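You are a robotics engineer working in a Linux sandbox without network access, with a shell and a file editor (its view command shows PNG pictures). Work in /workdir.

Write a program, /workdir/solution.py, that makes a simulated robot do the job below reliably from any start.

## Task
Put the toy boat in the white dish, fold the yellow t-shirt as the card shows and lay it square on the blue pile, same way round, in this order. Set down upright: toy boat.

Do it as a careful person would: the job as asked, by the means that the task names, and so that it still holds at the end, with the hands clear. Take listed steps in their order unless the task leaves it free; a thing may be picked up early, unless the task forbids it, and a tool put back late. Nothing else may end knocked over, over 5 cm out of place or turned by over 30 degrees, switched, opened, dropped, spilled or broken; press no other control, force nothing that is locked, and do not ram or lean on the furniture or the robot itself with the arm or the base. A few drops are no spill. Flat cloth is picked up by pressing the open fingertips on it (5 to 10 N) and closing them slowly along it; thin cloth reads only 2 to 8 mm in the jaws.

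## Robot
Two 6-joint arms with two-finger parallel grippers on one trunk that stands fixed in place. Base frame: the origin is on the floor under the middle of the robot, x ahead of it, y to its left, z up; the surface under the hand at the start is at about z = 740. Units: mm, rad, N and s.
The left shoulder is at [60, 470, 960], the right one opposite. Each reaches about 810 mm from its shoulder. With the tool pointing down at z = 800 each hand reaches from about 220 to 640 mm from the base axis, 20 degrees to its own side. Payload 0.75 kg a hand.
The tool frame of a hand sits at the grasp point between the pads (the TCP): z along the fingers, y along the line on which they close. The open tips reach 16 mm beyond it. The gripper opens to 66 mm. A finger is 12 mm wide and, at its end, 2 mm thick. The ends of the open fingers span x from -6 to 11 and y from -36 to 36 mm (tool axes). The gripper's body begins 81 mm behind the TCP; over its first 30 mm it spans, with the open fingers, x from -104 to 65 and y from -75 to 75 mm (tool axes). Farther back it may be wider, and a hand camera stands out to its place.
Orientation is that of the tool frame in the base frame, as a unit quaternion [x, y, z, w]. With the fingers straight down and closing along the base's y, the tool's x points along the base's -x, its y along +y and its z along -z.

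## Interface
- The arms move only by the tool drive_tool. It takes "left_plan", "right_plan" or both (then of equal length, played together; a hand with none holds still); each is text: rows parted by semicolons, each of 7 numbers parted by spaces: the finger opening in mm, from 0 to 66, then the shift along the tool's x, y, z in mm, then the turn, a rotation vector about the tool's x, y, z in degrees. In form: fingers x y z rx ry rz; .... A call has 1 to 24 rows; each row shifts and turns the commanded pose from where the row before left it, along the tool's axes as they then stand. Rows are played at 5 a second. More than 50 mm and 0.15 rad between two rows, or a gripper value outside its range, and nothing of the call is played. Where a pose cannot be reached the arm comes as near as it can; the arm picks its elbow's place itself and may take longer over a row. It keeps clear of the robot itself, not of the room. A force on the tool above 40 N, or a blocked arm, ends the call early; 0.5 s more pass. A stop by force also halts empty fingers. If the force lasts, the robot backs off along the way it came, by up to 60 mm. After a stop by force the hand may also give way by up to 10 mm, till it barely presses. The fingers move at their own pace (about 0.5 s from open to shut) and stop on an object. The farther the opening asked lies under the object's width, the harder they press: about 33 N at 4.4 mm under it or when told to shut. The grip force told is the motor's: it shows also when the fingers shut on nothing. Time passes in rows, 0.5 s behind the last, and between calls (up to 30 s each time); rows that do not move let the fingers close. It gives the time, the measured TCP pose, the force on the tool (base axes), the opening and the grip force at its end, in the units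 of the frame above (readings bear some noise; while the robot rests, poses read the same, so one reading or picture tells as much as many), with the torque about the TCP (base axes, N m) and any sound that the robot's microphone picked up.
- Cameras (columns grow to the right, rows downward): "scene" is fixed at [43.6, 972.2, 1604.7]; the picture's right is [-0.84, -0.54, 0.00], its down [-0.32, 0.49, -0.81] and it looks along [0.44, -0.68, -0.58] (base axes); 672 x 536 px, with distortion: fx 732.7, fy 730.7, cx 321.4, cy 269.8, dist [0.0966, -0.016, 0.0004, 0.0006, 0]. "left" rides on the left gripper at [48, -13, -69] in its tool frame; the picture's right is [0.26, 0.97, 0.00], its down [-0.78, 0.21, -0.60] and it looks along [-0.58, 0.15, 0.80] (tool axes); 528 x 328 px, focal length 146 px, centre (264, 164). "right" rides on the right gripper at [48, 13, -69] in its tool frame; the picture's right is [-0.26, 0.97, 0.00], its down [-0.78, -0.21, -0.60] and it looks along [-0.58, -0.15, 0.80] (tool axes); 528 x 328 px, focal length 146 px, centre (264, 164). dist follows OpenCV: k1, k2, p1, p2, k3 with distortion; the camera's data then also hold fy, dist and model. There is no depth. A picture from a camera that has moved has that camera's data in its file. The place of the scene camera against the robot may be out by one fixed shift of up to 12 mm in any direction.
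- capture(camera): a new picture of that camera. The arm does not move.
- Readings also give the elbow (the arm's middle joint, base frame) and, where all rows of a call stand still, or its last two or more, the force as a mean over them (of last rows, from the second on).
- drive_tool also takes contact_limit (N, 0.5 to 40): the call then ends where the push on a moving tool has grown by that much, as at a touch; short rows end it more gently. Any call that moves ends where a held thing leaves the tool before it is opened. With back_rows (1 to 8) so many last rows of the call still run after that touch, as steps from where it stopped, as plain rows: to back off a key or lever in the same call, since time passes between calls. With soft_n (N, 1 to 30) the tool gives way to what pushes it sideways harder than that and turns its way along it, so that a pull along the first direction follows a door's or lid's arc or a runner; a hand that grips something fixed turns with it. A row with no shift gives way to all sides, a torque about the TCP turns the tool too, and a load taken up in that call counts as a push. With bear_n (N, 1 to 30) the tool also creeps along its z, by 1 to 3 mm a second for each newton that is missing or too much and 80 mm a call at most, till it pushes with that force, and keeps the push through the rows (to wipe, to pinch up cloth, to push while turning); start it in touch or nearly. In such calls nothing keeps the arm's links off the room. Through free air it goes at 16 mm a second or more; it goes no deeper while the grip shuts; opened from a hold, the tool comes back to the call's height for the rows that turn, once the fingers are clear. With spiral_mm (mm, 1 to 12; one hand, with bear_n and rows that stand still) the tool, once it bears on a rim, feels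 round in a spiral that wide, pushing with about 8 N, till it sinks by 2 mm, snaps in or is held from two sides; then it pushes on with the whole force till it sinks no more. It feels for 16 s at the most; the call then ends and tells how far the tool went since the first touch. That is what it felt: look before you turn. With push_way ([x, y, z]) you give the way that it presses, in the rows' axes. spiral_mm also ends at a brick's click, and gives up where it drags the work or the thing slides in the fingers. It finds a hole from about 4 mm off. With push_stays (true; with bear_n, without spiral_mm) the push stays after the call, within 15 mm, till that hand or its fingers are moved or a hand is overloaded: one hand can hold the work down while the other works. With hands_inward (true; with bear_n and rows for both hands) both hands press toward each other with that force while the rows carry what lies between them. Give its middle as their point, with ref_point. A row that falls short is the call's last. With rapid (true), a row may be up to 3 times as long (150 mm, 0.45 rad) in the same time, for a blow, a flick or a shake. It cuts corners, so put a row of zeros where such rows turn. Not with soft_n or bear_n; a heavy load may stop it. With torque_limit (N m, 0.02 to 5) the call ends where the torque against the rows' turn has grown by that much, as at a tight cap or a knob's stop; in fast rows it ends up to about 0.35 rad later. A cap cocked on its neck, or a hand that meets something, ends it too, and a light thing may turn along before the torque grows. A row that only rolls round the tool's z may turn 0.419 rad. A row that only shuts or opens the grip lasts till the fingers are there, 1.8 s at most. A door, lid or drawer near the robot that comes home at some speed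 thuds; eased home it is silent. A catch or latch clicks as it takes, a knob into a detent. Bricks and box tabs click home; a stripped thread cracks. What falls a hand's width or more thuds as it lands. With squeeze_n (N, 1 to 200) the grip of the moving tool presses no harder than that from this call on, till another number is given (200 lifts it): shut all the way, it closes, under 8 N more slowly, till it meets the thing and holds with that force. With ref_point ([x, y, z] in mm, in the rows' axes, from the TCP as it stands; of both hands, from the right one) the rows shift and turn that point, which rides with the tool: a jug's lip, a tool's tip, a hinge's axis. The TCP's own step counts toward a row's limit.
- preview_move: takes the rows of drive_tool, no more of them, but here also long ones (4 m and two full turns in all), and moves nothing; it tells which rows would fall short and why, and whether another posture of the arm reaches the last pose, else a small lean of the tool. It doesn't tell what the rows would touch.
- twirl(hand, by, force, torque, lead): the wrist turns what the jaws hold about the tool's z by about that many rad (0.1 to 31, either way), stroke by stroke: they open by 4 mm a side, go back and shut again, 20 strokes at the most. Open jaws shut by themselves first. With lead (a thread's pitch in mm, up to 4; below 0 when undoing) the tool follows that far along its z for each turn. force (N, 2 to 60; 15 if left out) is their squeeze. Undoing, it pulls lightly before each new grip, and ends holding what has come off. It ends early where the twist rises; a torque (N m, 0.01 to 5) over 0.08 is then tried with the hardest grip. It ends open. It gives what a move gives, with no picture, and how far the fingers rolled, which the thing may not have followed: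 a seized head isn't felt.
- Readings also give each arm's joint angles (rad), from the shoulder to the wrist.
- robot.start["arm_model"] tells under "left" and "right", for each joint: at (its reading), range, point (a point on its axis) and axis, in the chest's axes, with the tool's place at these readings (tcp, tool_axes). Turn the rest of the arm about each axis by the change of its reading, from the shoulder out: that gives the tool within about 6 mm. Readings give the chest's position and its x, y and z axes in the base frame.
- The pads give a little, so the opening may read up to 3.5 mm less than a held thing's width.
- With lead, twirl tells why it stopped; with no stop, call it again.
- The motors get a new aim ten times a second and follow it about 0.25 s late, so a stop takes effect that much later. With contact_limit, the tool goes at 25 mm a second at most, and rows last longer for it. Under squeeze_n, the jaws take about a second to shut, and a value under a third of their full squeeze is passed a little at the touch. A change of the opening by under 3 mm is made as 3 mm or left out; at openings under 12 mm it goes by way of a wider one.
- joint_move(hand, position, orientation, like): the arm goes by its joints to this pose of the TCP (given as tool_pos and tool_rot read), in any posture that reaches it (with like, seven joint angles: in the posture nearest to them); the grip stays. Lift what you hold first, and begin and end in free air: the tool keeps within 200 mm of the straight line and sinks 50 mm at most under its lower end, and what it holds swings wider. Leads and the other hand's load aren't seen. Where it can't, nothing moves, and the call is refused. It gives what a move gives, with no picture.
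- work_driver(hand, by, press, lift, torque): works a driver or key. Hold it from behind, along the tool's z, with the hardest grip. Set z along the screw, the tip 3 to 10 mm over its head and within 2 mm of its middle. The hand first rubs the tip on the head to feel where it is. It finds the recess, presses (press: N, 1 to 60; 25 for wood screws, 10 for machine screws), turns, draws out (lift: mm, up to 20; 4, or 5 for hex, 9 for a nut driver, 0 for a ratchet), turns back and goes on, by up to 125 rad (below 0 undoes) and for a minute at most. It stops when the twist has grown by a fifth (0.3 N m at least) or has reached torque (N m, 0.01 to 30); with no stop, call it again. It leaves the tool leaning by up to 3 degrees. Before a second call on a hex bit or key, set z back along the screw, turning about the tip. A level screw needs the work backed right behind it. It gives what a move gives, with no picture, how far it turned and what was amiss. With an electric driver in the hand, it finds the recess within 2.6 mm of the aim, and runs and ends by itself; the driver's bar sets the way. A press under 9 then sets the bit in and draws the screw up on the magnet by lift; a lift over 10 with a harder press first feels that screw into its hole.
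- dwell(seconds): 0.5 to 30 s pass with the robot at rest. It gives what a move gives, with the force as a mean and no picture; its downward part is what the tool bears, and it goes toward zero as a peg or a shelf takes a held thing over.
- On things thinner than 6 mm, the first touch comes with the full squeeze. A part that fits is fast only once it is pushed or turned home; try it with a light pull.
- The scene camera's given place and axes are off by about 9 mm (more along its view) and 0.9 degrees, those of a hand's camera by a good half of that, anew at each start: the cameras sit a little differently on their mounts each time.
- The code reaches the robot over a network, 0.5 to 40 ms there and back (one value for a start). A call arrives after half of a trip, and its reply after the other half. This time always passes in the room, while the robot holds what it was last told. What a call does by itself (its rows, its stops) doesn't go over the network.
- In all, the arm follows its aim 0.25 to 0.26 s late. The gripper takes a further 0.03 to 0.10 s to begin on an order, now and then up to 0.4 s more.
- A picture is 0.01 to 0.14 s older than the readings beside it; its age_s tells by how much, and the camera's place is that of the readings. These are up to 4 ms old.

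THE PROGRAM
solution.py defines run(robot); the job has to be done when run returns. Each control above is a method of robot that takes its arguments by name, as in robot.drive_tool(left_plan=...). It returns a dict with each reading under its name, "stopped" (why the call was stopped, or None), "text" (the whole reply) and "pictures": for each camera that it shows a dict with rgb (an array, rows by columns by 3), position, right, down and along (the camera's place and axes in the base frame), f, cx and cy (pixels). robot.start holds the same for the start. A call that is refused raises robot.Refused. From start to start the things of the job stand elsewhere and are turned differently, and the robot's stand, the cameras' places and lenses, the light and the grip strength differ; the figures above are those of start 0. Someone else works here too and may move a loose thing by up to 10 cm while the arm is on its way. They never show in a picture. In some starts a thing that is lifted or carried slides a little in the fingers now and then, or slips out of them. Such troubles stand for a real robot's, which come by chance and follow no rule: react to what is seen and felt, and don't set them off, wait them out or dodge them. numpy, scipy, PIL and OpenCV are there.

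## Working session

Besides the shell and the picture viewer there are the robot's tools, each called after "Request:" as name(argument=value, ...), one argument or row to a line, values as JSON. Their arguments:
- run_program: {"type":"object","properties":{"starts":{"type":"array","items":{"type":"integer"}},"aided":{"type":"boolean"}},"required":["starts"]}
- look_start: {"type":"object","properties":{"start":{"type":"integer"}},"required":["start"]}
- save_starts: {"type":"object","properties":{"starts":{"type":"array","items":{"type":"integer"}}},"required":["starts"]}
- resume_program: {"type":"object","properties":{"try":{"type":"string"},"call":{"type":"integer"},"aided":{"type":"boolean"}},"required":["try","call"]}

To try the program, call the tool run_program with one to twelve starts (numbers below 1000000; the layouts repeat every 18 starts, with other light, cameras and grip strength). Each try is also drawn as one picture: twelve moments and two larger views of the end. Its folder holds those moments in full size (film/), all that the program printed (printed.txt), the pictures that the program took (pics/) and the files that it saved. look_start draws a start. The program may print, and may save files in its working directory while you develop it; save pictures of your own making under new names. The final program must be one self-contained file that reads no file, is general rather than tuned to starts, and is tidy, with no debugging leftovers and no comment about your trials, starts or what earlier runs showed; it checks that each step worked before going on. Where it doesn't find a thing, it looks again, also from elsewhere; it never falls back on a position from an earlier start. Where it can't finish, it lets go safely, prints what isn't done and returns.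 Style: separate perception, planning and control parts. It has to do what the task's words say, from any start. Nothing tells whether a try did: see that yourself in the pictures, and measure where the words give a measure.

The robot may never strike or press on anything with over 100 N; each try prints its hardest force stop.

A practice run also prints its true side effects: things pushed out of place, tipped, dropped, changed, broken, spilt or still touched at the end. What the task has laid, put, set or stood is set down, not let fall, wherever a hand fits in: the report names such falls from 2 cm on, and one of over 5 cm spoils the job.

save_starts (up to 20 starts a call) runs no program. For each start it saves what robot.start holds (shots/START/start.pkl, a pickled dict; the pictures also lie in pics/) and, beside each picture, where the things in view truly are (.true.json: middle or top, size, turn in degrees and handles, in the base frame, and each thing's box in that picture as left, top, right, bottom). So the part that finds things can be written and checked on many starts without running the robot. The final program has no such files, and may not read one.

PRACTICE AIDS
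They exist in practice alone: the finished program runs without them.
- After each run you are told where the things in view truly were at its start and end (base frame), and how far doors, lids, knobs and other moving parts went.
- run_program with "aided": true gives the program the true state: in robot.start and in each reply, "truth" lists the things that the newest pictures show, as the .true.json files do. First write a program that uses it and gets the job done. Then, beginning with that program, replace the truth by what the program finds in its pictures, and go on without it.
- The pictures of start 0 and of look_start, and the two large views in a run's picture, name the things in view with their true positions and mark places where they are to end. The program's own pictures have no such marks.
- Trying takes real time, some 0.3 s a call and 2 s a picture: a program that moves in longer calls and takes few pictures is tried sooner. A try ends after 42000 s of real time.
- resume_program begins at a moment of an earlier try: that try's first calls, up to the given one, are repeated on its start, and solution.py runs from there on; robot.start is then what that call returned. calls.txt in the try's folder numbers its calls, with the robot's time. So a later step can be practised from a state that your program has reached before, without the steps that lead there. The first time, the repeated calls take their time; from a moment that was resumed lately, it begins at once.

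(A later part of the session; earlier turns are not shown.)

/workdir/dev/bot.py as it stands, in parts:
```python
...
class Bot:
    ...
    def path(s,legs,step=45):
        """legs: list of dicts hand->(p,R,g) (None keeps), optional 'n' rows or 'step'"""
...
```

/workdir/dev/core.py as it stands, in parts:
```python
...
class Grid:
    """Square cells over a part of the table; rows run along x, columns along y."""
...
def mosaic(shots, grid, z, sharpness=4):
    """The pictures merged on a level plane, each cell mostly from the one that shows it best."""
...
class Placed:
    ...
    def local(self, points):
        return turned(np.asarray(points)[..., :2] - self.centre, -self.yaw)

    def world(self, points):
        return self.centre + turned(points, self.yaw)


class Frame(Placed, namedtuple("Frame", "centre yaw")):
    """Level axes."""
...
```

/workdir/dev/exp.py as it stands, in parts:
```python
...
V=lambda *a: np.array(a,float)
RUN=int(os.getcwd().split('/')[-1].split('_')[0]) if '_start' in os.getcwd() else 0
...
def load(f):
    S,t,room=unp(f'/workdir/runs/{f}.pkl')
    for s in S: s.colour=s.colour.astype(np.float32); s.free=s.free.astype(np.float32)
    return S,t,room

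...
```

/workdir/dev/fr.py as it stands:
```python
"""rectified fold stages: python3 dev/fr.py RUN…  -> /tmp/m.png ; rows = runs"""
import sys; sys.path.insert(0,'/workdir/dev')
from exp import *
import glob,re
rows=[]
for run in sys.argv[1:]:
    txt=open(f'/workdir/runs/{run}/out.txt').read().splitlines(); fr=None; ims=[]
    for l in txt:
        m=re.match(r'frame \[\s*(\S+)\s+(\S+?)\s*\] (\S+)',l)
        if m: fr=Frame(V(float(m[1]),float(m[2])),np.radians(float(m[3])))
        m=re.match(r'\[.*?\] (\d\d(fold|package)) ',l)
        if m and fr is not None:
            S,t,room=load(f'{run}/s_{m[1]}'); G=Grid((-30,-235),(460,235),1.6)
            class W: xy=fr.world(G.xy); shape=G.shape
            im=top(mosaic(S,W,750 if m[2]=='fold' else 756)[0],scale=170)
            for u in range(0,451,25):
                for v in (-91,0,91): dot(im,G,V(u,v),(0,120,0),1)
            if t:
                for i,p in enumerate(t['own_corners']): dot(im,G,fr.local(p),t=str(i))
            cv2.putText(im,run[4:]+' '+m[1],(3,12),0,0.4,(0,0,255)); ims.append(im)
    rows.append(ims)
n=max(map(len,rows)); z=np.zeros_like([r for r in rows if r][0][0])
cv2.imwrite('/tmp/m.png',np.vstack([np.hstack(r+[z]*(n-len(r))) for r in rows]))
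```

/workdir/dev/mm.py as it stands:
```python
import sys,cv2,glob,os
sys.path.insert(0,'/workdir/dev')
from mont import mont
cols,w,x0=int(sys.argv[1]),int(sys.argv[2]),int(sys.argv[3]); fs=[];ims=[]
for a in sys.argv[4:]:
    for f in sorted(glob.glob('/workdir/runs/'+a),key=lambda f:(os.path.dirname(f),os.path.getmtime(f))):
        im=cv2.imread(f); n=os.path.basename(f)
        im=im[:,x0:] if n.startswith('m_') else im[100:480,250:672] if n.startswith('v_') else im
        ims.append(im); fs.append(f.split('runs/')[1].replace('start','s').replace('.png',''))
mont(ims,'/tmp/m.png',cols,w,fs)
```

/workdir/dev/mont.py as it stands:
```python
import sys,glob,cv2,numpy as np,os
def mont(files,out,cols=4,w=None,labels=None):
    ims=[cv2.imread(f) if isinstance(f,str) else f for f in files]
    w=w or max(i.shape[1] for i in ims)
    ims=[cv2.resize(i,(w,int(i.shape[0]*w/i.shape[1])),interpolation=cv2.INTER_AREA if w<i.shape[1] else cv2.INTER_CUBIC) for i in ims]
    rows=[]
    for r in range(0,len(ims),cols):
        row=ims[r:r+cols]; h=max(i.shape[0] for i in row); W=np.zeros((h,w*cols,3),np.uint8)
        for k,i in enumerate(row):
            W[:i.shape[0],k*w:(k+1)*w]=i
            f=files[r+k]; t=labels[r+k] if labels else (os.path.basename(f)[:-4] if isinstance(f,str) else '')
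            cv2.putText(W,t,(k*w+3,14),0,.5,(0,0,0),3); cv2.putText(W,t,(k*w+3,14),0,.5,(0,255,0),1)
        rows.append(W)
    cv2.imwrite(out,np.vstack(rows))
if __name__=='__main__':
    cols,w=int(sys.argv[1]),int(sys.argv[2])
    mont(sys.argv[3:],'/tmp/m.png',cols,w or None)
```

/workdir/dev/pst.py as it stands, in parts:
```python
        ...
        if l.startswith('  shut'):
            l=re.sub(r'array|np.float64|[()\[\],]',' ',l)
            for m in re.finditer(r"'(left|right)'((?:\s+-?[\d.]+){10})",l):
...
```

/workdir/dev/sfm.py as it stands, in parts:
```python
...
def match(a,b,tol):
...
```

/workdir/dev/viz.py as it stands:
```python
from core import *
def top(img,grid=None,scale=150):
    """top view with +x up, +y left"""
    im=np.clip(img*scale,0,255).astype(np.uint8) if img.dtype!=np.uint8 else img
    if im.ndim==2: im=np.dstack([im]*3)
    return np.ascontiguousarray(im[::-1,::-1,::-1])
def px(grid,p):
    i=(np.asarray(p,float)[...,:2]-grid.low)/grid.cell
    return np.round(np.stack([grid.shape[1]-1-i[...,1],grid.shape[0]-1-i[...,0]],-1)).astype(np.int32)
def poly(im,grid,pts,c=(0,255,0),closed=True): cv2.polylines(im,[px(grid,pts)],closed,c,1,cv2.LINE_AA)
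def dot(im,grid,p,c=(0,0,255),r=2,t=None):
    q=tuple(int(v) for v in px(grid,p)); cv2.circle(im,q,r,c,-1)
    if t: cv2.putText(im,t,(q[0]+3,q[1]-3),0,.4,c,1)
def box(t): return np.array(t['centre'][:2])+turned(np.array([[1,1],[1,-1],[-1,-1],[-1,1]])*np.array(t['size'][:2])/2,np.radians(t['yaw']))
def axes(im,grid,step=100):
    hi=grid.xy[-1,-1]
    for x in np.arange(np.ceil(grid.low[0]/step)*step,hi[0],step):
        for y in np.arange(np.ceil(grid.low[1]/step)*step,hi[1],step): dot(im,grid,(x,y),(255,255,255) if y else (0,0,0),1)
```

View /tmp/m.png

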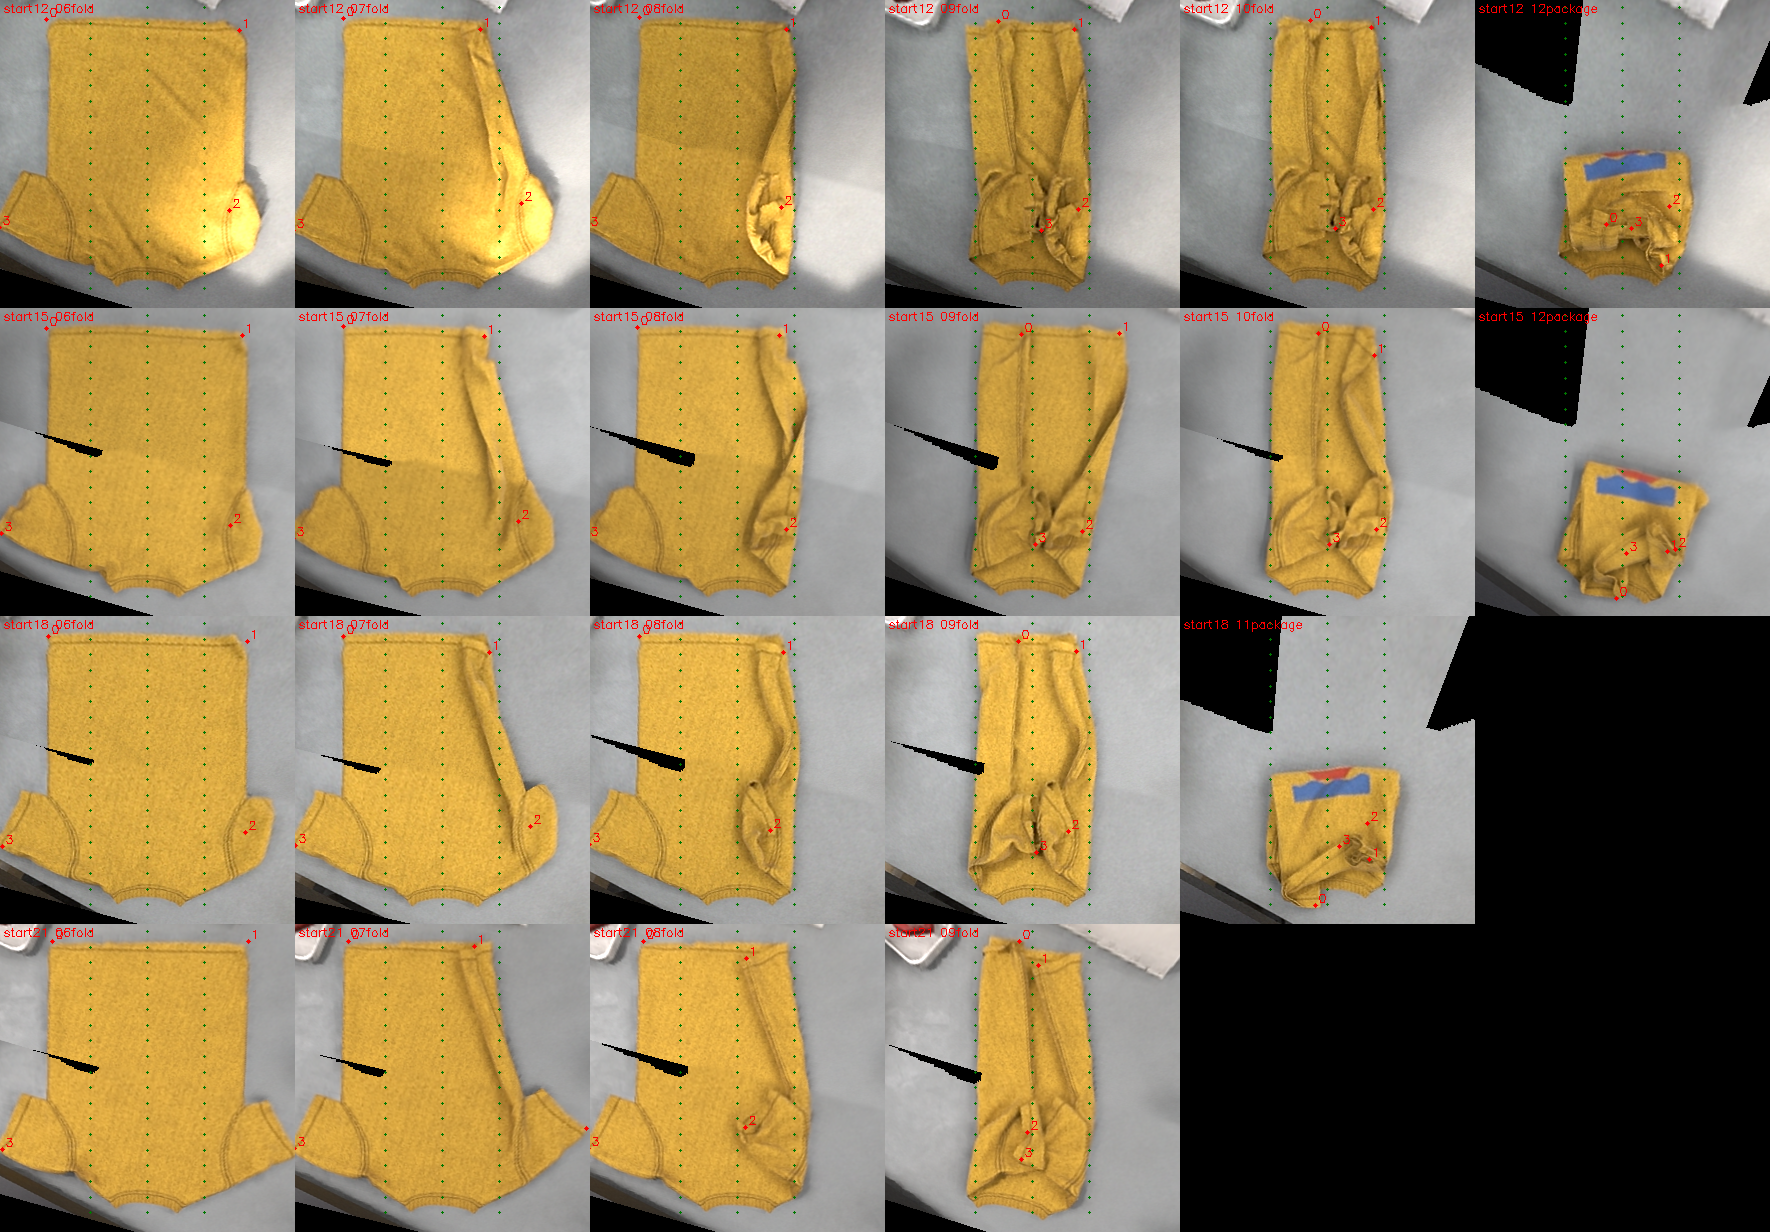

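```bash
cd /workdir; python3 dev/fr.py 029_start13 029_start16 029_start19 029_start17 029_start20 029_start23; python3 -c "
import cv2; im=cv2.imread('/tmp/m.png'); cv2.imwrite('/tmp/m.png',cv2.resize(im,None,fx=0.8,fy=0.8,interpolation=cv2.INTER_AREA))"
```

```text
(no output)
```

View /tmp/m.png

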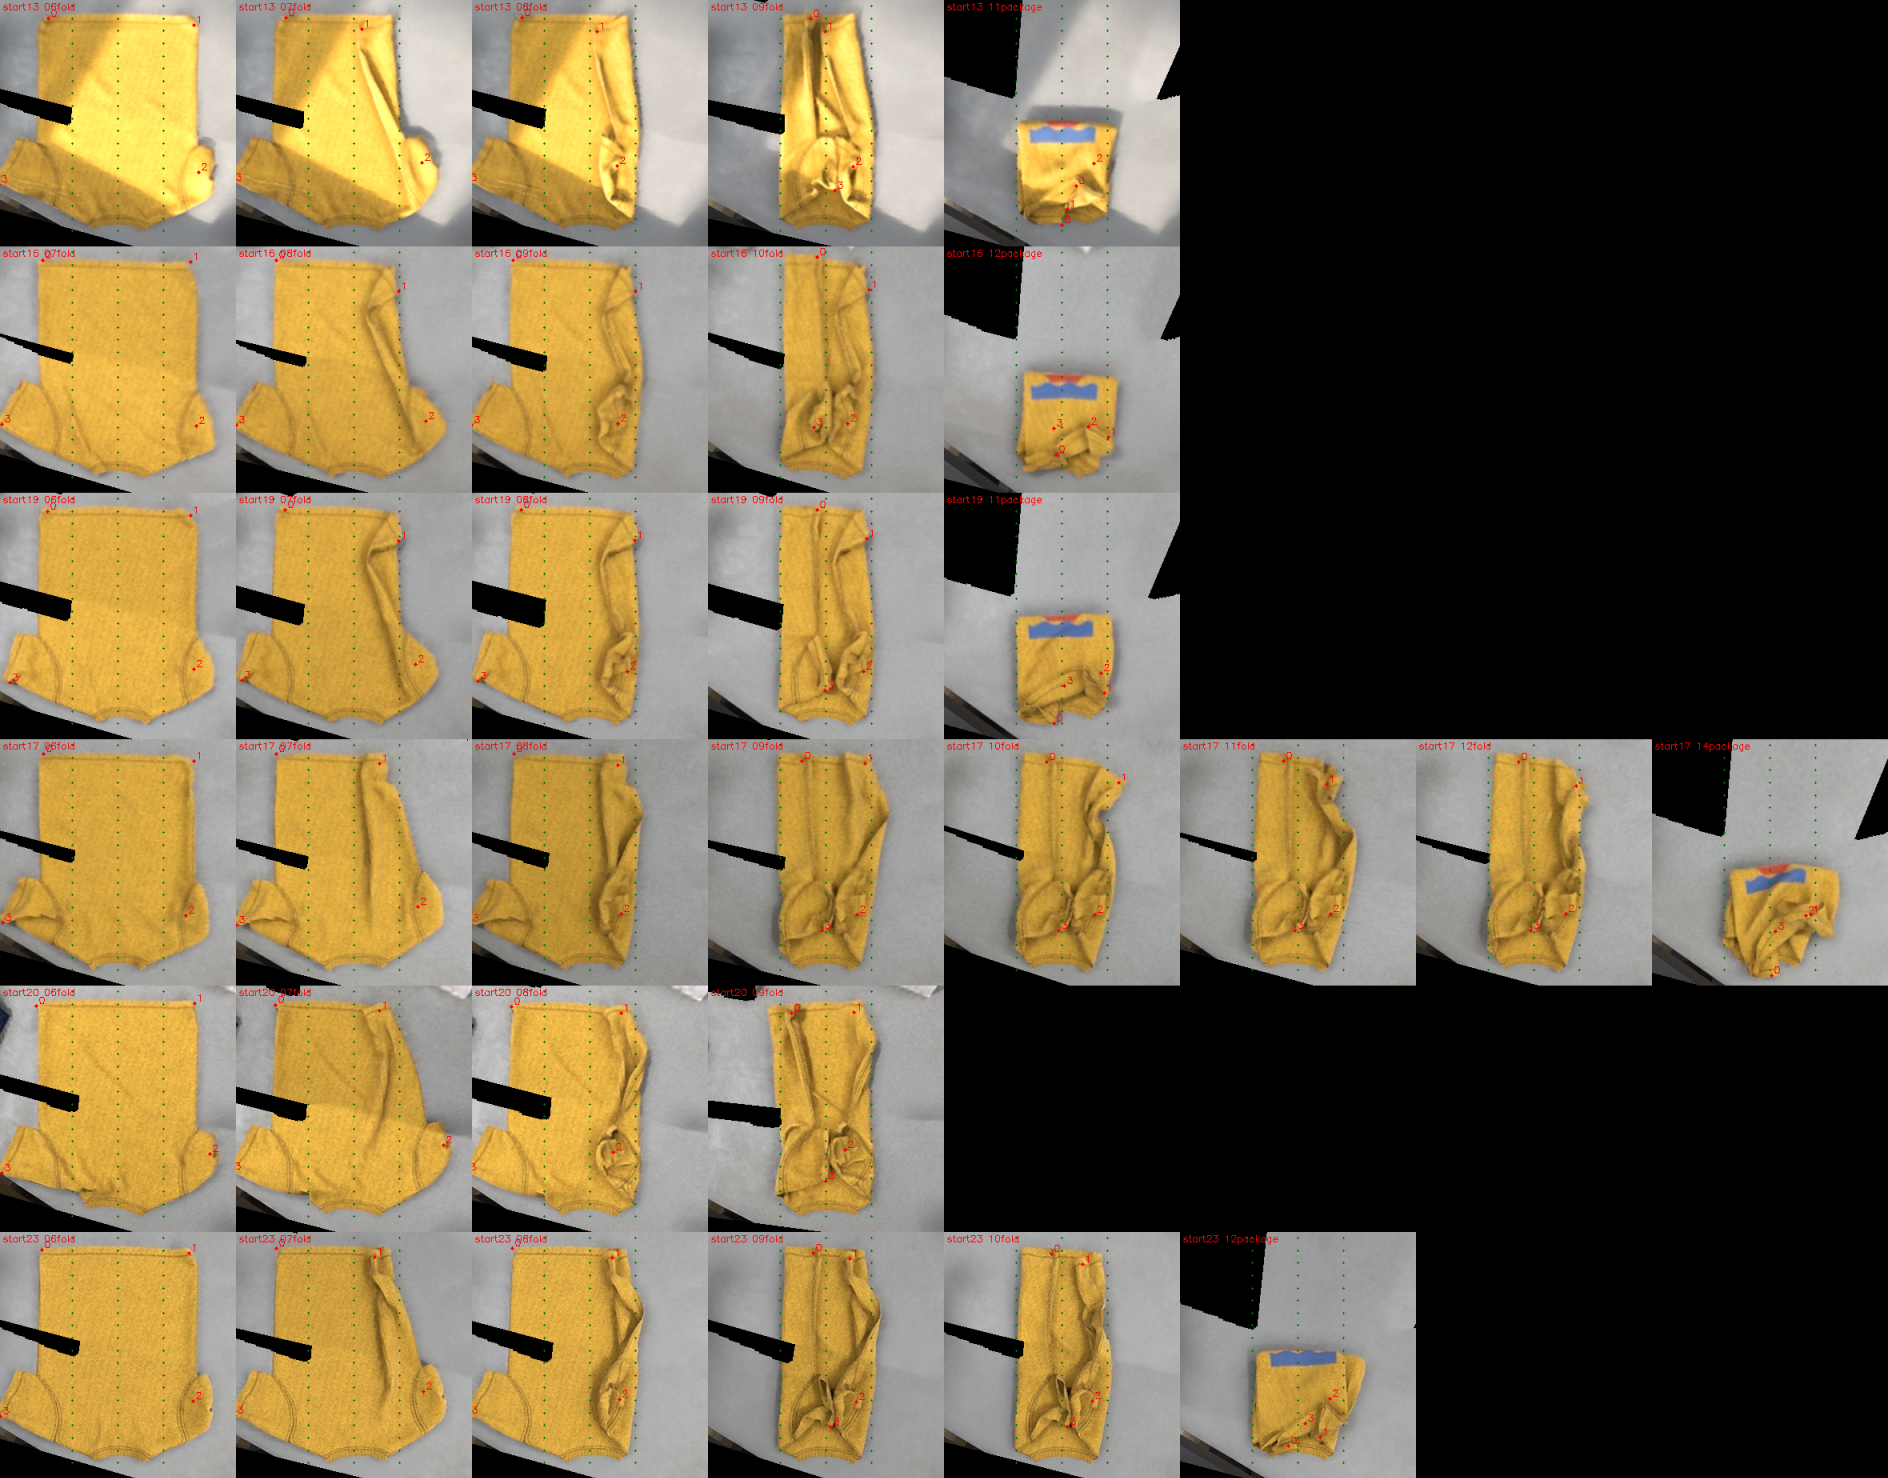

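```bash
cd /workdir; for s in 13 16 19 15 18 23; do echo == $s; grep -A40 -E "^hem \{" runs/029_start$s/out.txt | sed 's/array//g; s/np.float64//g; s/[()]//g; s/  */ /g'| grep -v "^best\|^pile\|^pushed\|st \[\|] end\|] pile"| cut -c1-250 | head -14; done;  python3 dev/mm.py 6 320 0 '029_start1[369]/v_*hemdown.png' '029_start1[369]/v_*over.png' '029_start1[369]/v_*mid.png'
```

```text
== 13
hem {'left': [416.7, 68.5], 'right': [416.1, -47.3]}
 shut 2.1 'left', 3.0, 18.9, [566.8, 31.9, 740. ], [ -2.3, -11.8, 8.1], -46, 41 'right', 4.2, 17.8, [624.7, -84.1, 740. ], [2.8, 5.8, 8.9], 59, 34 
[190 t=227.4 r=3579] hemdown [[302.0, -171.0, 786.0], [309.0, -216.0, 784.0], [390.0, -228.0, 755.0], [334.0, -219.0, 752.0]] [259.0, -228.0, 742.0] [ 252.5 -141.2 779. ] [ 343.4 -242. 785.4] [3.0, 3.4]
package Boxcentre=[ 346.1, -185.4], yaw=0.45204856588061365, size=[203.6, 188.5] -3.0 [[199.5, 58.9], [194.6, -78.5]]
[199 t=241.9 r=3783] 11package [[252.0, -232.0, 745.0], [286.0, -226.0, 765.0], [391.0, -227.0, 754.0], [335.0, -218.0, 754.0]] [260.0, -228.0, 742.0] 801.0
 shut 2.1 'left', 7.6, 20.1, [385.5, -83.2, 740. ], [-2.9, -6.3, 9.4], -64, 24 'right', 8.7, 22.3, [ 452.7, -216.1, 740. ], [ 2.4, 1. , 10.6], 116, 21 
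fold held {'left': 7.6, 'right': 8.7}
hanging {'left': 7.6, 'right': 8.7} {'left': 196.51300794140465, 72.55422932612632, 'right': 191.64187793742605, -72.90372111977784}
[213 t=262.8 r=4380] over [[433.0, 292.0, 837.0], [425.0, 234.0, 867.0], [439.0, 209.0, 975.0], [459.0, 235.0, 906.0]] [447.0, 259.0, 837.0] [ 466.6 340.3 1012.2] [ 444.9 191.7 1008.9] [7.2, 8.4]
[218 t=266.3 r=4490] mid [[420.0, 289.0, 791.0], [372.0, 234.0, 787.0], [353.0, 218.0, 858.0], [383.0, 250.0, 804.0]] [423.0, 258.0, 784.0] [378.8 353.5 890. ] [360.1 201.4 894.2] [7.2, 8.4]
laid [4.3, 4.5, 1.1], 7.6 [ 3.4, -4.7, 1.8], 8.4
on pile Boxcentre=[321.6, 278.9], yaw=-0.12489441734973669, size=[198.2, 185.5] Boxcentre=[346.2, 280.2], yaw=-0.12711810316124517, size=[218.5, 179.9] off [-24.2 -4.4] 0.1 24.4
[232 t=278.9 r=4815] 14pile [[415.0, 290.0, 791.0], [364.0, 234.0, 791.0], [283.0, 225.0, 799.0], [358.0, 252.0, 811.0]] [415.0, 258.0, 784.0] 836.0
 size [-26.3 -0.4] out 5.401051017585715 emblem 227 [-83.9 9.3] crease 0.05448049
== 16
hem {'left': [429.2, 67. ], 'right': [409.7, -59.3]}
 shut 2.1 'left', 2.7, 15.3, [557.2, 22.4, 740. ], [ 3.5, -4.8, 7.8], -39, 38 'right', 3.8, 33.3, [ 618. , -106.4, 740. ], [ 2.6, 5. , 11. ], 66, 41 
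[212 t=266.7 r=4531] hemdown [[305.0, -224.0, 788.0], [365.0, -305.0, 790.0], [368.0, -272.0, 756.0], [325.0, -218.0, 749.0]] [268.0, -264.0, 742.0] [ 233. -207.5 780.2] [ 365. -293.3 779.9] [2.7, 3.4]
package Boxcentre=[ 346.6, -234.4], yaw=0.5402437003805713, size=[198. , 186.9] -4.7 [[189.6, 49.2], [180.9, -84.9]]
[221 t=281.0 r=4728] 12package [[285.0, -253.0, 779.0], [374.0, -317.0, 791.0], [368.0, -271.0, 758.0], [326.0, -218.0, 750.0]] [268.0, -263.0, 742.0] 798.0
 shut 2.2 'left', 8.4, 9.2, [ 376.5, -131.7, 740. ], [-3.3, -7.5, 9.1], -59, 28 'right', 8.4, 27.3, [ 453.5, -255.4, 740. ], [ 1.9, -1.9, 6.6], 121, 17 
fold held {'left': 8.0, 'right': 8.4}
hanging {'left': 8.0, 'right': 8.4} {'left': 186.56348362726112, 69.76289457641603, 'right': 177.91188192779293, -72.59513194105634}
[244 t=313.2 r=5268] over [[420.0, 303.0, 797.0], [436.0, 187.0, 837.0], [439.0, 236.0, 920.0], [443.0, 303.0, 887.0]] [457.0, 275.0, 826.0] [ 439.8 338. 1002.2] [444.9 195.8 992.9] [8.0, 7.6]
[249 t=316.5 r=5334] mid [[423.0, 303.0, 783.0], [425.0, 187.0, 783.0], [377.0, 226.0, 809.0], [399.0, 303.0, 803.0]] [463.0, 282.0, 776.0] [355.8 338.7 886.8] [363.8 189.6 883.8] [8.0, 7.6]
laid [ 4.2, 4.9, -0.1], 8.4 [ 2.8, -0. , 3.1], 7.6
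on pile Boxcentre=[336.5, 263. ], yaw=0.07599643626202987, size=[184.6, 188.2] Boxcentre=[338.5, 261. ], yaw=0.07015675238321023, size=[217.4, 177.9] off [-1.8 2.1] 0.3 2.7
[263 t=329.3 r=5482] 15pile [[427.0, 309.0, 785.0], [407.0, 179.0, 791.0], [355.0, 223.0, 793.0], [380.0, 299.0, 809.0]] [429.0, 282.0, 787.0] 827.0
 size [-38.7 4.4] out 1.4185998310097574 emblem 226 [-85.2 12.2] crease 0.063457154
== 19
hem {'left': [418.5, 73.5], 'right': [409. , -61.3]}
 shut 1.6 'left', 2.5, 16.2, [551.8, 40.8, 740. ], [-2.6, -2.8, 4.8], -70, 28 'right', 8.6, 3.9, [620.9, -89.4, 740. ], [ 1.9, 6. , 10.6], 65, 38 
[187 t=223.2 r=3774] hemdown [[294.0, -215.0, 794.0], [364.0, -294.0, 798.0], [383.0, -274.0, 753.0], [320.0, -229.0, 754.0]] [281.0, -262.0, 742.0] [ 242.9 -176. 779.5] [ 367.7 -272.4 787.8] [2.2, 3.6]
package Boxcentre=[ 348.2, -208.5], yaw=0.6069598356944448, size=[214.4, 189.6] -0.7 [[194. , 65.8], [197.8, -77. ]]
[196 t=232.6 r=3840] 11package [[246.0, -255.0, 742.0], [356.0, -302.0, 792.0], [384.0, -273.0, 755.0], [321.0, -228.0, 753.0]] [281.0, -262.0, 742.0] 804.0
 shut 2.2 'left', 6.5, 27.4, [372.8, -97.9, 740. ], [-2.5, -3. , 7.1], -55, 21 'right', 8.6, 7.0, [ 464.9, -220.7, 740. ], [-0.8, -0.2, 8.3], 125, 21 
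fold held {'left': 6.5, 'right': 7.9}
hanging {'left': 6.5, 'right': 7.9} {'left': 190.99348914324648, 75.48963357170868, 'right': 194.8303167687163, -75.24734137909657}
[210 t=253.6 r=4402] over [[430.0, 316.0, 816.0], [428.0, 205.0, 852.0], [440.0, 219.0, 919.0], [443.0, 289.0, 874.0]] [455.0, 276.0, 830.0] [ 449. 356.9 1002.7] [ 441.9 206.2 1006. ] [6.1, 7.6]
[215 t=256.9 r=4506] mid [[434.0, 312.0, 786.0], [401.0, 197.0, 785.0], [356.0, 217.0, 809.0], [387.0, 293.0, 786.0]] [453.0, 277.0, 787.0] [359.8 366.2 883.1] [348. 211. 888.5] [6.1, 7.6]
laid [2.3, 2.2, 1.5], 6.1 [ 2. , -0.9, 1.4], 7.9
on pile Boxcentre=[325.9, 283.1], yaw=-0.05864189821498196, size=[198.1, 192.3] Boxcentre=[336.2, 289.7], yaw=-0.06415542286196121, size=[219. , 180.5] off [-9.9 -7.2] 0.3 10.4
[229 t=270.2 r=4809] 14pile [[423.0, 315.0, 787.0], [384.0, 198.0, 786.0], [328.0, 219.0, 800.0], [378.0, 293.0, 789.0]] [427.0, 283.0, 787.0] 825.0
 size [-26.9 5.7] out 3.0470929060976886 emblem 229 [-89.6 9.5] crease 0.07147281
== 15
hem {'left': [420.9, 63.7], 'right': [414.2, -58.5]}
 shut 1.6 'left', 2.1, 12.3, [558.9, 52.6, 740. ], [ 4.6, -2.1, 6.1], -40, 38 'right', 8.4, 5.7, [623.9, -64.7, 740. ], [ 3. , 6.9, 11. ], 50, 38 
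[185 t=226.8 r=3790] hemdown [[290.0, -199.0, 799.0], [368.0, -251.0, 804.0], [367.0, -273.0, 755.0], [317.0, -211.0, 755.0]] [258.0, -228.0, 742.0] [ 239. -166.7 781.1] [ 363. -246.2 782.6] [1.9, 4.6]
package Boxcentre=[ 342.4, -193.9], yaw=0.2468463059484502, size=[209.4, 192.9] -20.5 [[192.2, 37.5], [ 161.3, -102.7]]
[194 t=237.3 r=3907] 12package [[248.0, -238.0, 742.0], [357.0, -263.0, 811.0], [367.0, -272.0, 755.0], [317.0, -211.0, 755.0]] [259.0, -228.0, 742.0] 815.0
 shut 2.6 'left', 7.3, 29.2, [391.2, -99.1, 740. ], [-1.3, -5. , 8.4], -76, 24 'right', 8.4, 21.5, [ 448. , -242.2, 740. ], [-1.1, -2.4, 12.8], 104, 17 
fold held {'left': 7.3, 'right': 8.2}
hanging {'left': 7.3, 'right': 8.2} {'left': 189.22107566973406, 77.91077606289802, 'right': 158.251123497656, -72.23639964010478}
[217 t=270.6 r=4567] over [[439.0, 319.0, 817.0], [423.0, 244.0, 829.0], [420.0, 235.0, 911.0], [446.0, 294.0, 882.0]] [461.0, 313.0, 815.0] [ 461.8 352.5 1003.7] [427. 205.9 975.9] [7.1, 8.0]
[222 t=273.8 r=4695] mid [[440.0, 329.0, 783.0], [398.0, 237.0, 789.0], [366.0, 246.0, 803.0], [405.0, 298.0, 790.0]] [464.0, 305.0, 784.0] [378.8 379.4 884.9] [353.8 225.7 877.2] [7.1, 8.0]
laid [ 3.7, 1. , -0.3], 7.3 [ 4.3, -2.3, 1.3], 8.0
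on pile Boxcentre=[340.1, 314.1], yaw=-0.18482587304731768, size=[204.1, 191.7] Boxcentre=[344.1, 306.9], yaw=-0.26757978286187484, size=[216.4, 178.3] off [-5.8 5.9] 4.7 14.7
[236 t=287.3 r=5160] 15pile [[432.0, 323.0, 788.0], [383.0, 244.0, 796.0], [355.0, 249.0, 800.0], [385.0, 306.0, 801.0]] [438.0, 324.0, 786.0] 827.0
 size [-18.4 7.4] out 5.544974354963827 emblem 208 [-91.8 8. ] crease 0.06452682
== 18
hem {'left': [419. , 72.9], 'right': [412.4, -57.4]}
 shut 1.5 'left', 2.2, 32.7, [562.1, 45.7, 740. ], [-0.8, -5.3, 6.5], -61, 34 'right', 3.1, 33.1, [620.1, -85.7, 740. ], [ 1.5, 7.1, 11.6], 59, 34 
[188 t=218.4 r=3589] hemdown [[281.0, -170.0, 797.0], [344.0, -246.0, 800.0], [382.0, -223.0, 752.0], [327.0, -201.0, 753.0]] [264.0, -229.0, 742.0] [ 234.7 -141.1 782.9] [ 340.5 -244.7 786.9] [2.2, 3.1]
package Boxcentre=[ 335.4, -180.1], yaw=0.4098787094149629, size=[222. , 200.1] -5.9 [[191.7, 64.4], [196.2, -89.9]]
[197 t=227.2 r=3668] 11package [[227.0, -215.0, 743.0], [333.0, -253.0, 800.0], [382.0, -222.0, 751.0], [327.0, -201.0, 754.0]] [264.0, -230.0, 742.0] 803.0
 shut 2.3 'left', 8.1, 30.4, [370.3, -75.8, 740. ], [-2. , -6.7, 7.6], -67, 21 'right', 8.4, 12.5, [ 453.7, -216.9, 740. ], [ 0.5, -0. , 8.7], 113, 17 
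fold held {'left': 7.8, 'right': 8.4}
hanging {'left': 7.8, 'right': 8.1} {'left': 188.708626214193, 80.4710091666211, 'right': 193.172532728581, -80.47398290393654}
[220 t=260.1 r=4259] over [[440.0, 299.0, 822.0], [459.0, 178.0, 849.0], [473.0, 210.0, 957.0], [475.0, 252.0, 897.0]] [473.0, 260.0, 841.0] [ 448.9 336.7 1005.4] [ 476.4 177.2 1008.7] [7.8, 8.1]
[225 t=263.4 r=4389] mid [[434.0, 304.0, 789.0], [453.0, 173.0, 785.0], [389.0, 189.0, 831.0], [404.0, 240.0, 787.0]] [452.0, 262.0, 783.0] [366. 322.5 884.8] [388.3 155.8 891.5] [7.8, 8.1]
laid [2.7, 2.3, 0.8], 7.8 [-2. , -2.3, -1. ], 8.1
on pile Boxcentre=[342. , 234.1], yaw=0.2612442520201483, size=[196.7, 215.5] Boxcentre=[356.6, 232.3], yaw=0.20337550648794958, size=[217.1, 177.9] off [-13.9 4.7] 3.3 20.3
[239 t=276.1 r=4656] 14pile [[419.0, 301.0, 792.0], [442.0, 160.0, 791.0], [347.0, 181.0, 796.0], [391.0, 236.0, 789.0]] [434.0, 257.0, 785.0] 825.0
 size [-26.4 31.5] out 2.566844077785234 emblem 187 [-89.1 9.7] crease 0.05499324
== 23
hem {'left': [415. , 65.2], 'right': [403.3, -62.2]}
 shut 2.1 'left', 2.1, 6.0, [562.6, 54.6, 740. ], [-3.3, -6.4, 4.1], -60, 34 'right', 3.0, 21.9, [615.9, -76.8, 740. ], [3.2, 5.4, 8.7], 60, 38 
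[204 t=247.9 r=4046] hemdown [[262.0, -182.0, 778.0], [310.0, -229.0, 771.0], [382.0, -210.0, 760.0], [316.0, -190.0, 745.0]] [261.0, -210.0, 742.0] [ 242.6 -130.2 784. ] [ 359.5 -226.9 787.6] [1.8, 3.0]
package Boxcentre=[ 348.5, -167.5], yaw=0.3560937447944205, size=[217.5, 206.6] -9.6 [[203.3, 57.4], [ 195.4, -106.3]]
[213 t=257.0 r=4111] 12package [[260.0, -183.0, 744.0], [307.0, -230.0, 762.0], [383.0, -209.0, 761.0], [316.0, -190.0, 746.0]] [261.0, -210.0, 742.0] 792.0
 shut 2.2 'left', 7.8, 16.6, [386.6, -62.9, 740. ], [-2.5, -4.8, 6.6], -70, 10 'right', 6.2, 4.6, [ 464.5, -216.1, 740. ], [0.4, 1.7, 4.5], 110, 21 
fold held {'left': 7.4, 'right': 6.2}
hanging {'left': 7.1, 'right': 6.2} {'left': 200.3172962390029, 86.02467705540339, 'right': 192.39101424413562, -84.72713620521426}
[236 t=290.4 r=4603] over [[434.0, 342.0, 851.0], [421.0, 231.0, 881.0], [420.0, 234.0, 951.0], [444.0, 276.0, 899.0]] [445.0, 287.0, 832.0] [ 454.6 362.5 1014.9] [ 437.5 193.2 1003.4] [7.1, 6.2]
[241 t=293.7 r=4722] mid [[398.0, 338.0, 789.0], [356.0, 223.0, 788.0], [326.0, 236.0, 829.0], [365.0, 276.0, 792.0]] [429.0, 283.0, 783.0] [364.8 372.6 891.1] [346.4 197.9 886.8] [7.1, 6.2]
laid [ 3.3, 1.3, -0.4], 7.1 [-2.1, 0.6, 3.1], 6.2
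on pile Boxcentre=[309.9, 292.6], yaw=0.050506343499971296, size=[218.4, 200.4] Boxcentre=[336.2, 285. ], yaw=-0.06581937333312216, size=[216. , 176.9] off [-26.8 5.9] 6.7 39.2
[255 t=306.8 r=5038] 15pile [[392.0, 346.0, 789.0], [353.0, 224.0, 789.0], [298.0, 245.0, 796.0], [356.0, 280.0, 804.0]] [418.0, 291.0, 783.0] 832.0
 size [-3.7 17.5] out 6.478568538710661 emblem 196 [-68.7 19.8] crease 0.05881639
```

```bash
cd /workdir; cat > dev/fz.py <<'E'
"""zoomed rectified stages: python3 dev/fz.py TAGREGEX U0 U1 RUN… (last match before package too)"""
import sys; sys.path.insert(0,'/workdir/dev')
from exp import *
import glob,re
from mont import mont
ims=[];names=[]; u0,u1=float(sys.argv[2]),float(sys.argv[3])
for run in sys.argv[4:]:
    txt=open(f'/workdir/runs/{run}/out.txt').read().splitlines(); fr=None; last=None
    for l in txt:
        m=re.match(r'frame \[\s*(\S+)\s+(\S+?)\s*\] (\S+)',l)
        if m: fr=Frame(V(float(m[1]),float(m[2])),np.radians(float(m[3])))
        m=re.match(r'\[.*?\] (\d\d(%s)) '%sys.argv[1],l)
        if m and fr is not None: last=(m[1],fr)
    if not last: continue
    S,t,room=load(f'{run}/s_{last[0]}'); fr=last[1]; G=Grid((u0,-140),(u1,140),0.7)
    class W: xy=fr.world(G.xy); shape=G.shape
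    im=top(mosaic(S,W,765 if 'pack' in last[0] else 752)[0],scale=170)
    for u in range(0,451,25):
        for v in (-91,0,91): dot(im,G,V(u,v),(0,120,0),1)
    if t:
        for i,p in enumerate(t['own_corners']): dot(im,G,fr.local(p),t=str(i))
    ims.append(im); names.append(run[4:])
mont(ims,'/tmp/m.png',4,400,names)
E
python3 dev/fz.py package -40 250 029_start1{3,6,9,2,5,8,7} 029_start23
```

```text
(no output)
```

View /tmp/m.png

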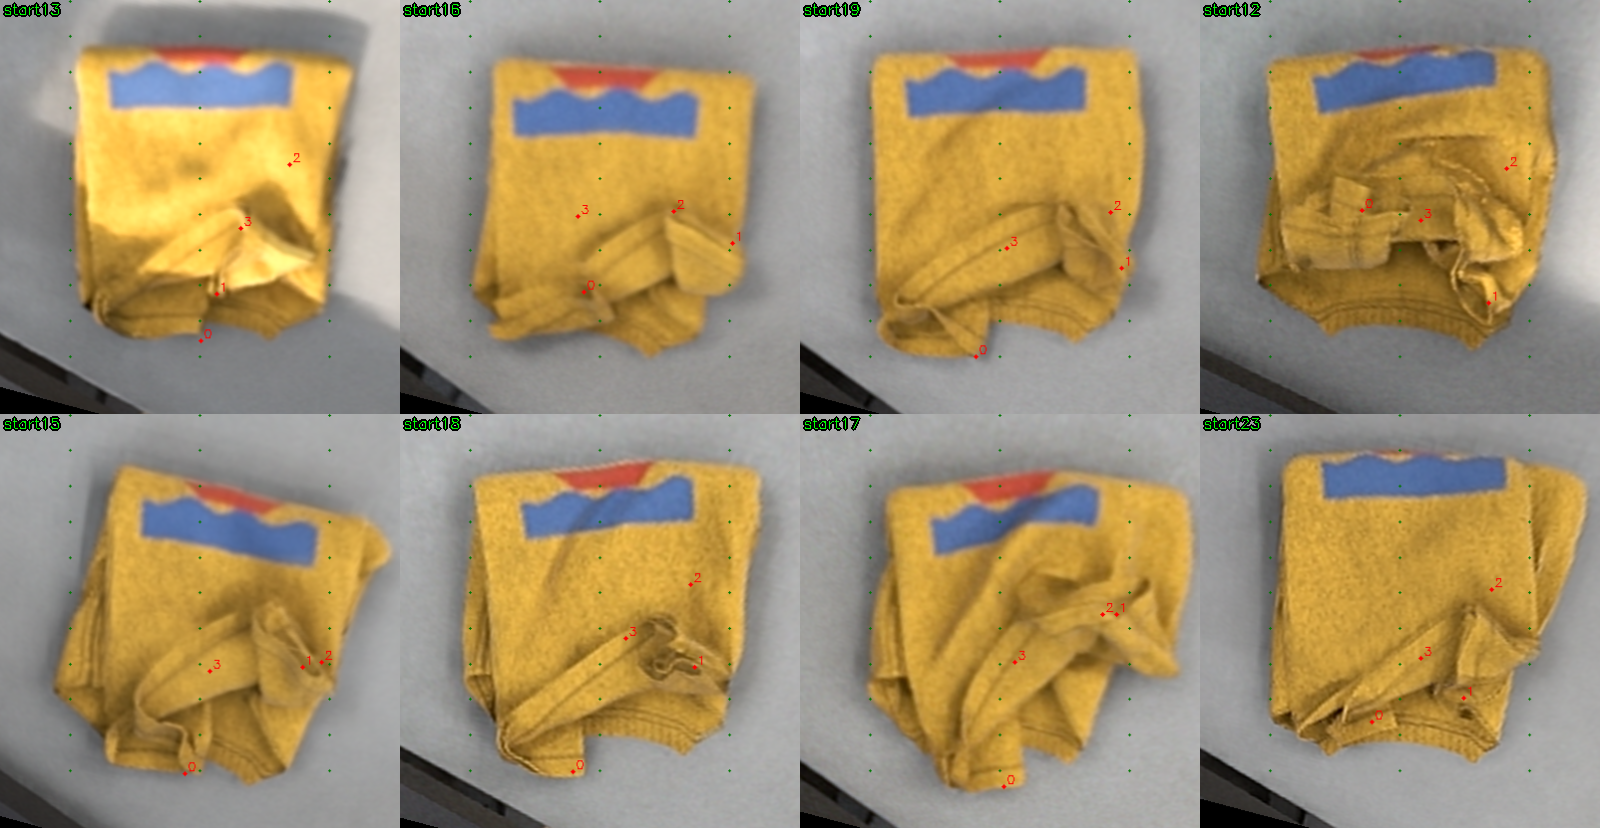

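```bash
cd /workdir/dev; cat > t21.py <<'E'
from exp import *
for s in (13,16,19):
    S,t,room=load(f'029_start{s}/s_st'); print(t)
E
python3 t21.py; grep -h "\] pile {" ../runs/029_start13/out.txt; for r in 020 022 023 024 025 026 027 028 029; do for d in ../runs/${r}_*; do echo -n "$(basename $d): "; grep -o "t=[0-9.]* r=[0-9]*" $d/out.txt | sed -n '1p;$p' | tr '\n' ' '; echo; done | head -2; done; nproc
```

```text
{'name': 'yellow t-shirt', 'centre': [305.0, 276.0, 800.0], 'corners': [[419.0, 345.0, 784.0], [247.0, 373.0, 817.0], [234.0, 195.0, 830.0], [408.0, 202.0, 783.0]], 'top_z': 836.0, 'own_corners': [[415.0, 290.0, 791.0], [364.0, 234.0, 791.0], [283.0, 225.0, 799.0], [358.0, 252.0, 811.0]], 'lies_open': 0.24, 'neck': [415.0, 258.0, 784.0]}
{'name': 'yellow t-shirt', 'centre': [331.0, 264.0, 799.0], 'corners': [[405.0, 168.0, 789.0], [423.0, 364.0, 796.0], [246.0, 337.0, 803.0], [269.0, 167.0, 807.0]], 'top_z': 827.0, 'own_corners': [[427.0, 309.0, 785.0], [407.0, 179.0, 791.0], [355.0, 223.0, 793.0], [380.0, 299.0, 809.0]], 'lies_open': 0.23, 'neck': [429.0, 282.0, 787.0]}
{'name': 'yellow t-shirt', 'centre': [318.0, 281.0, 798.0], 'corners': [[423.0, 202.0, 790.0], [415.0, 379.0, 786.0], [244.0, 374.0, 814.0], [242.0, 202.0, 821.0]], 'top_z': 825.0, 'own_corners': [[423.0, 315.0, 787.0], [384.0, 198.0, 786.0], [328.0, 219.0, 800.0], [378.0, 293.0, 789.0]], 'lies_open': 0.26, 'neck': [427.0, 283.0, 787.0]}
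[241 t=286.6 r=4830] pile {'name': 'folded blue t-shirt', 'centre': [347.0, 278.0, 771.0], 'size': [189.0, 229.0, 21.0], 'yaw': -97.0, 'tilt': 0, 'foot_top_z': [761.0, 782.0]}
020_start0: t=23.2 r=60 t=151.4 r=1559 
020_start1: t=22.9 r=67 t=96.0 r=668 
022_start0: t=22.9 r=50 t=234.2 r=2177 
022_start1: t=23.0 r=64 t=211.2 r=1952 
023_start2: t=180.2 r=16 t=233.9 r=554 
024_start2: t=180.1 r=9 t=300.8 r=1214 
025_start7: t=180.3 r=22 t=375.6 r=1946 
026_start7: t=181.1 r=17 t=345.6 r=1129 
027_start11: t=21.8 r=58 t=79.2 r=221 
027_start16: t=22.6 r=58 t=111.1 r=394 
028_start0: t=23.2 r=56 t=348.3 r=3814 
028_start1: t=22.7 r=57 t=320.1 r=3732 
029_start12: t=22.2 r=69 t=341.2 r=5554 
029_start13: t=22.2 r=65 t=288.2 r=4833 
2
```

```bash
cd /workdir; for d in runs/02[4-8]_*; do grep -H -E "^package|^on pile|^hanging|^nudge" $d/out.txt | sed 's/array//g; s/np.float64//g; s/[()]//g; s/  */ /g; s/runs.//; s/.out.txt//; s/Boxcentre=//g'| cut -c1-190; done; grep -n "FOLD_AT" dev/src_028/*.py dev/src_026/*.py; sed -n '/^def laying_path/,/^def [a-z_]*(pile/p' dev/src_028/p55_clothplan.py;  python3 dev/mm.py 5 360 0 '02[4-8]_start*/m_st.png'
```

```text
024_start2:package [ 343.8, -228.8], yaw=0.5232783307401352, size=[206. , 192.4]
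024_start2:on pile [339.1, 193.7], yaw=0.32175057275673646, size=[232.1, 204.9] [356.5, 195. ], yaw=0.2003985443916913, size=[223.3, 179.3]
025_start7:package [ 342.9, -206.6], yaw=0.3705744391304698, size=[200.5, 193.6]
025_start7:on pile [375.6, 311.6], yaw=-0.28674665776694663, size=[194.1, 183.7] [393.9, 372.5], yaw=-0.2772043700426129, size=[216.5, 180.7] off [ -0.9 -63.6] -0.5 64.6
025_start7:nudge Grasppoint=[402.7, 378.5], inward=2.8548459958228465, facing=None [17.6 61.2]
025_start7:on pile [383.3, 342.1], yaw=-0.3016489455107647, size=[193.1, 220.2] [394.6, 373.2], yaw=-0.2652501002321417, size=[216.5, 180.7] off [ -2.8 -33. ] -2.1 36.6
025_start7:nudge Grasppoint=[416.7, 426.1], inward=2.839943708079028, facing=None [ 8.2 32.2]
025_start7:on pile [393.5, 353.4], yaw=-0.2273857840116279, size=[187.2, 245.4] [396.9, 371.6], yaw=-0.2977540637601149, size=[216.5, 180.7] off [ 2.1 -18.4] 4.0 25.3
025_start7:nudge Grasppoint=[384., 461.], inward=2.914206869578165, facing=None [11. 18.6]
025_start7:on pile [395.9, 356.7], yaw=-0.30490024740919713, size=[185.3, 250.3] [397.3, 371.9], yaw=-0.29490554161642457, size=[216.5, 180.7] off [ 3.1 -15. ] -0.6 15.9
025_start7:nudge Grasppoint=[346.7, 442.3], inward=-1.8756965742040936, facing=None [ 0.5 14.7]
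025_start7:on pile [395.8, 375.9], yaw=-0.26048717714227076, size=[191.9, 265.3] [396.8, 372.3], yaw=-0.2977149865771051, size=[216.5, 180.7] off [-2. 3.1] 2.1 7.0
026_start7:package [ 369.7, -210.1], yaw=0.4949873374242888, size=[214.1, 204.4]
026_start7:on pile [366.8, 299.5], yaw=-0.3309368144883018, size=[214.7, 224.2] [364.5, 298.7], yaw=-0.35787189287285476, size=[215.6, 177.3] off [1.9 1.6] 1.5 5.0
026_start7:on pile [397.8, 378.9], yaw=-0.3685767451546214, size=[216.4, 223.5] [393. , 374.8], yaw=-0.35787189287285476, size=[215.6, 177.3] off [3.1 5.5] -0.6 6.6
028_start0:package [ 342.4, -173.5], yaw=0.4832089781023637, size=[213.4, 178. ] -0.6 [[208.3, 61.9], [208.1, -66.9]]
028_start0:hanging {'left': 8.4, 'right': 6.1}
028_start0:on pile [361.9, 243.9], yaw=0.27205145493625305, size=[199.8, 192.5] [359.9, 240.6], yaw=0.25709162930419016, size=[212., 178.] off [2.8 2.7] 0.9 4.2
028_start10:package [ 343.9, -172.8], yaw=0.4015117734981373, size=[221.1, 168.8] -4.9 [[213.3, 38.4], [211.9, -84.6]]
028_start10:hanging {'left': 8.2, 'right': 7.6}
028_start10:on pile [377.9, 250.7], yaw=0.4220830723800303, size=[197.5, 158.2] [376.1, 238.1], yaw=0.3094336703779002, size=[203. , 180.4] off [ 5.6 11.5] 6.5 23.1
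028_start2:package [ 355.3, -197.9], yaw=0.3684009516831513, size=[221.7, 206.3] -10.2 [[221.6, 64.6], [197.1, -96.7]]
028_start2:hanging {'left': 4.0, 'right': 4.3}
028_start2:on pile [375.5, 198.6], yaw=0.41543024157489933, size=[218.2, 209.9] [371.2, 202.1], yaw=0.263272442062699, size=[209.7, 181.2] off [ 3.3 -4.5] 8.7 22.2
028_start4:package [ 321.7, -236.3], yaw=0.49077645753062665, size=[226.3, 198.4] -4.4 [[221.6, 67.8], [217.4, -84.6]]
028_start4:hanging {'left': 4.5, 'right': 7.8}
028_start4:on pile [557.5, 142.3], yaw=-0.4690237042067992, size=[204., 175.] [559.4, 124.2], yaw=-0.591100630225728, size=[211.2, 181.2] off [-11.7 14. ] 7.0 27.0
028_start4:nudge Grasppoint=[611.2, 67. ], inward=1.1017726225880975, facing=None [ -7.6 -24.1]
028_start4:on pile [555.4, 132.9], yaw=-0.48789969809011935, size=[204.3, 178.5] [568.7, 115.3], yaw=-0.5487669025291256, size=[211.2, 181.2] off [-20.5 8. ] 3.5 26.1
028_start4:nudge Grasppoint=[619.1, 77.7], inward=1.0828966287047772, facing=None [ 9.9 -21.3]
028_start4:on pile [559.6, 122.8], yaw=-0.537098617497597, size=[208.9, 174.9] [579.6, 107.2], yaw=-0.5132473706699623, size=[211.2, 181.2] off [-25.1 3.7] -1.4 27.2
028_start4:nudge Grasppoint=[622.7, 63.7], inward=1.0336977092972996, facing=None [ 21.4 -14. ]
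028_start4:on pile [561. , 116.1], yaw=-0.5539281054199533, size=[203.8, 175.6] [583.2, 103.2], yaw=-0.41040598854771854, size=[211.2, 181.2] off [-25.5 3. ] -8.2 39.1
028_start5:package [ 361.9, -164.3], yaw=0.43538200809805894, size=[223.3, 181.5] -5.1 [[230.7, 57.1], [221.3, -74.2]]
028_start5:hanging {'left': 7.0, 'right': 8.3}
028_start5:on pile [343.5, 268.5], yaw=0.10239688663862706, size=[192.8, 194.5] [356.3, 271.3], yaw=0.16115029179710372, size=[208.3, 177.2] off [-13.1 -0.7] -3.4 18.9
028_start6:package [ 356.8, -191.9], yaw=0.45555288807528926, size=[215.9, 194.4] -5.7 [[224.4, 52. ], [210.2, -92. ]]
028_start6:hanging {'left': 6.8, 'right': 7.2}
028_start6:on pile [364.4, 211.5], yaw=0.07194309739261817, size=[206.7, 196.2] [370.1, 208.8], yaw=0.016078437680188337, size=[210. , 178.9] off [-5.7 2.8] 3.2 11.3
028_start8:package [ 352.3, -164.4], yaw=0.3267515965758935, size=[218.5, 178.6] -7.1 [[209.7, 49.8], [210.9, -84.4]]
028_start8:hanging {'left': 7.8, 'right': 6.0}
028_start8:on pile [386.1, 285.7], yaw=-0.18381790201709863, size=[217.5, 201.6] [380.7, 279.7], yaw=-0.1811370531294429, size=[213.3, 178.5] off [4.2 6.8] -0.2 7.1
028_start9:package [ 358.2, -165.6], yaw=0.2841710718989519, size=[212.4, 175.3] -8.8 [[215.6, 49. ], [208.6, -78.4]]
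028_start9:hanging {'left': 7.4, 'right': 4.0}
028_start9:on pile [344.2, 266.5], yaw=-0.2243617612141408, size=[176.6, 175.4] [347.3, 273.3], yaw=-0.046045521012436245, size=[210.3, 176.4] off [-2.8 -7. ] -10.2 24.0
def laying_path(length):
    """(u, height, step) for hands that lay a hanging package down, centred on u = 0 and collar toward +u."""
    hanging, first, last = length - 21, length / 2 - 18, 40 - length / 2
    return np.array([(first, hanging + 30, 34), (first - 4, hanging - 8, 12), ((first + last) / 2, hanging / 2 + 8, 22),
                     (last + 16, 42, 22), (last, 14, 14)])


def plan_pile_shift(pile, length, span):
```

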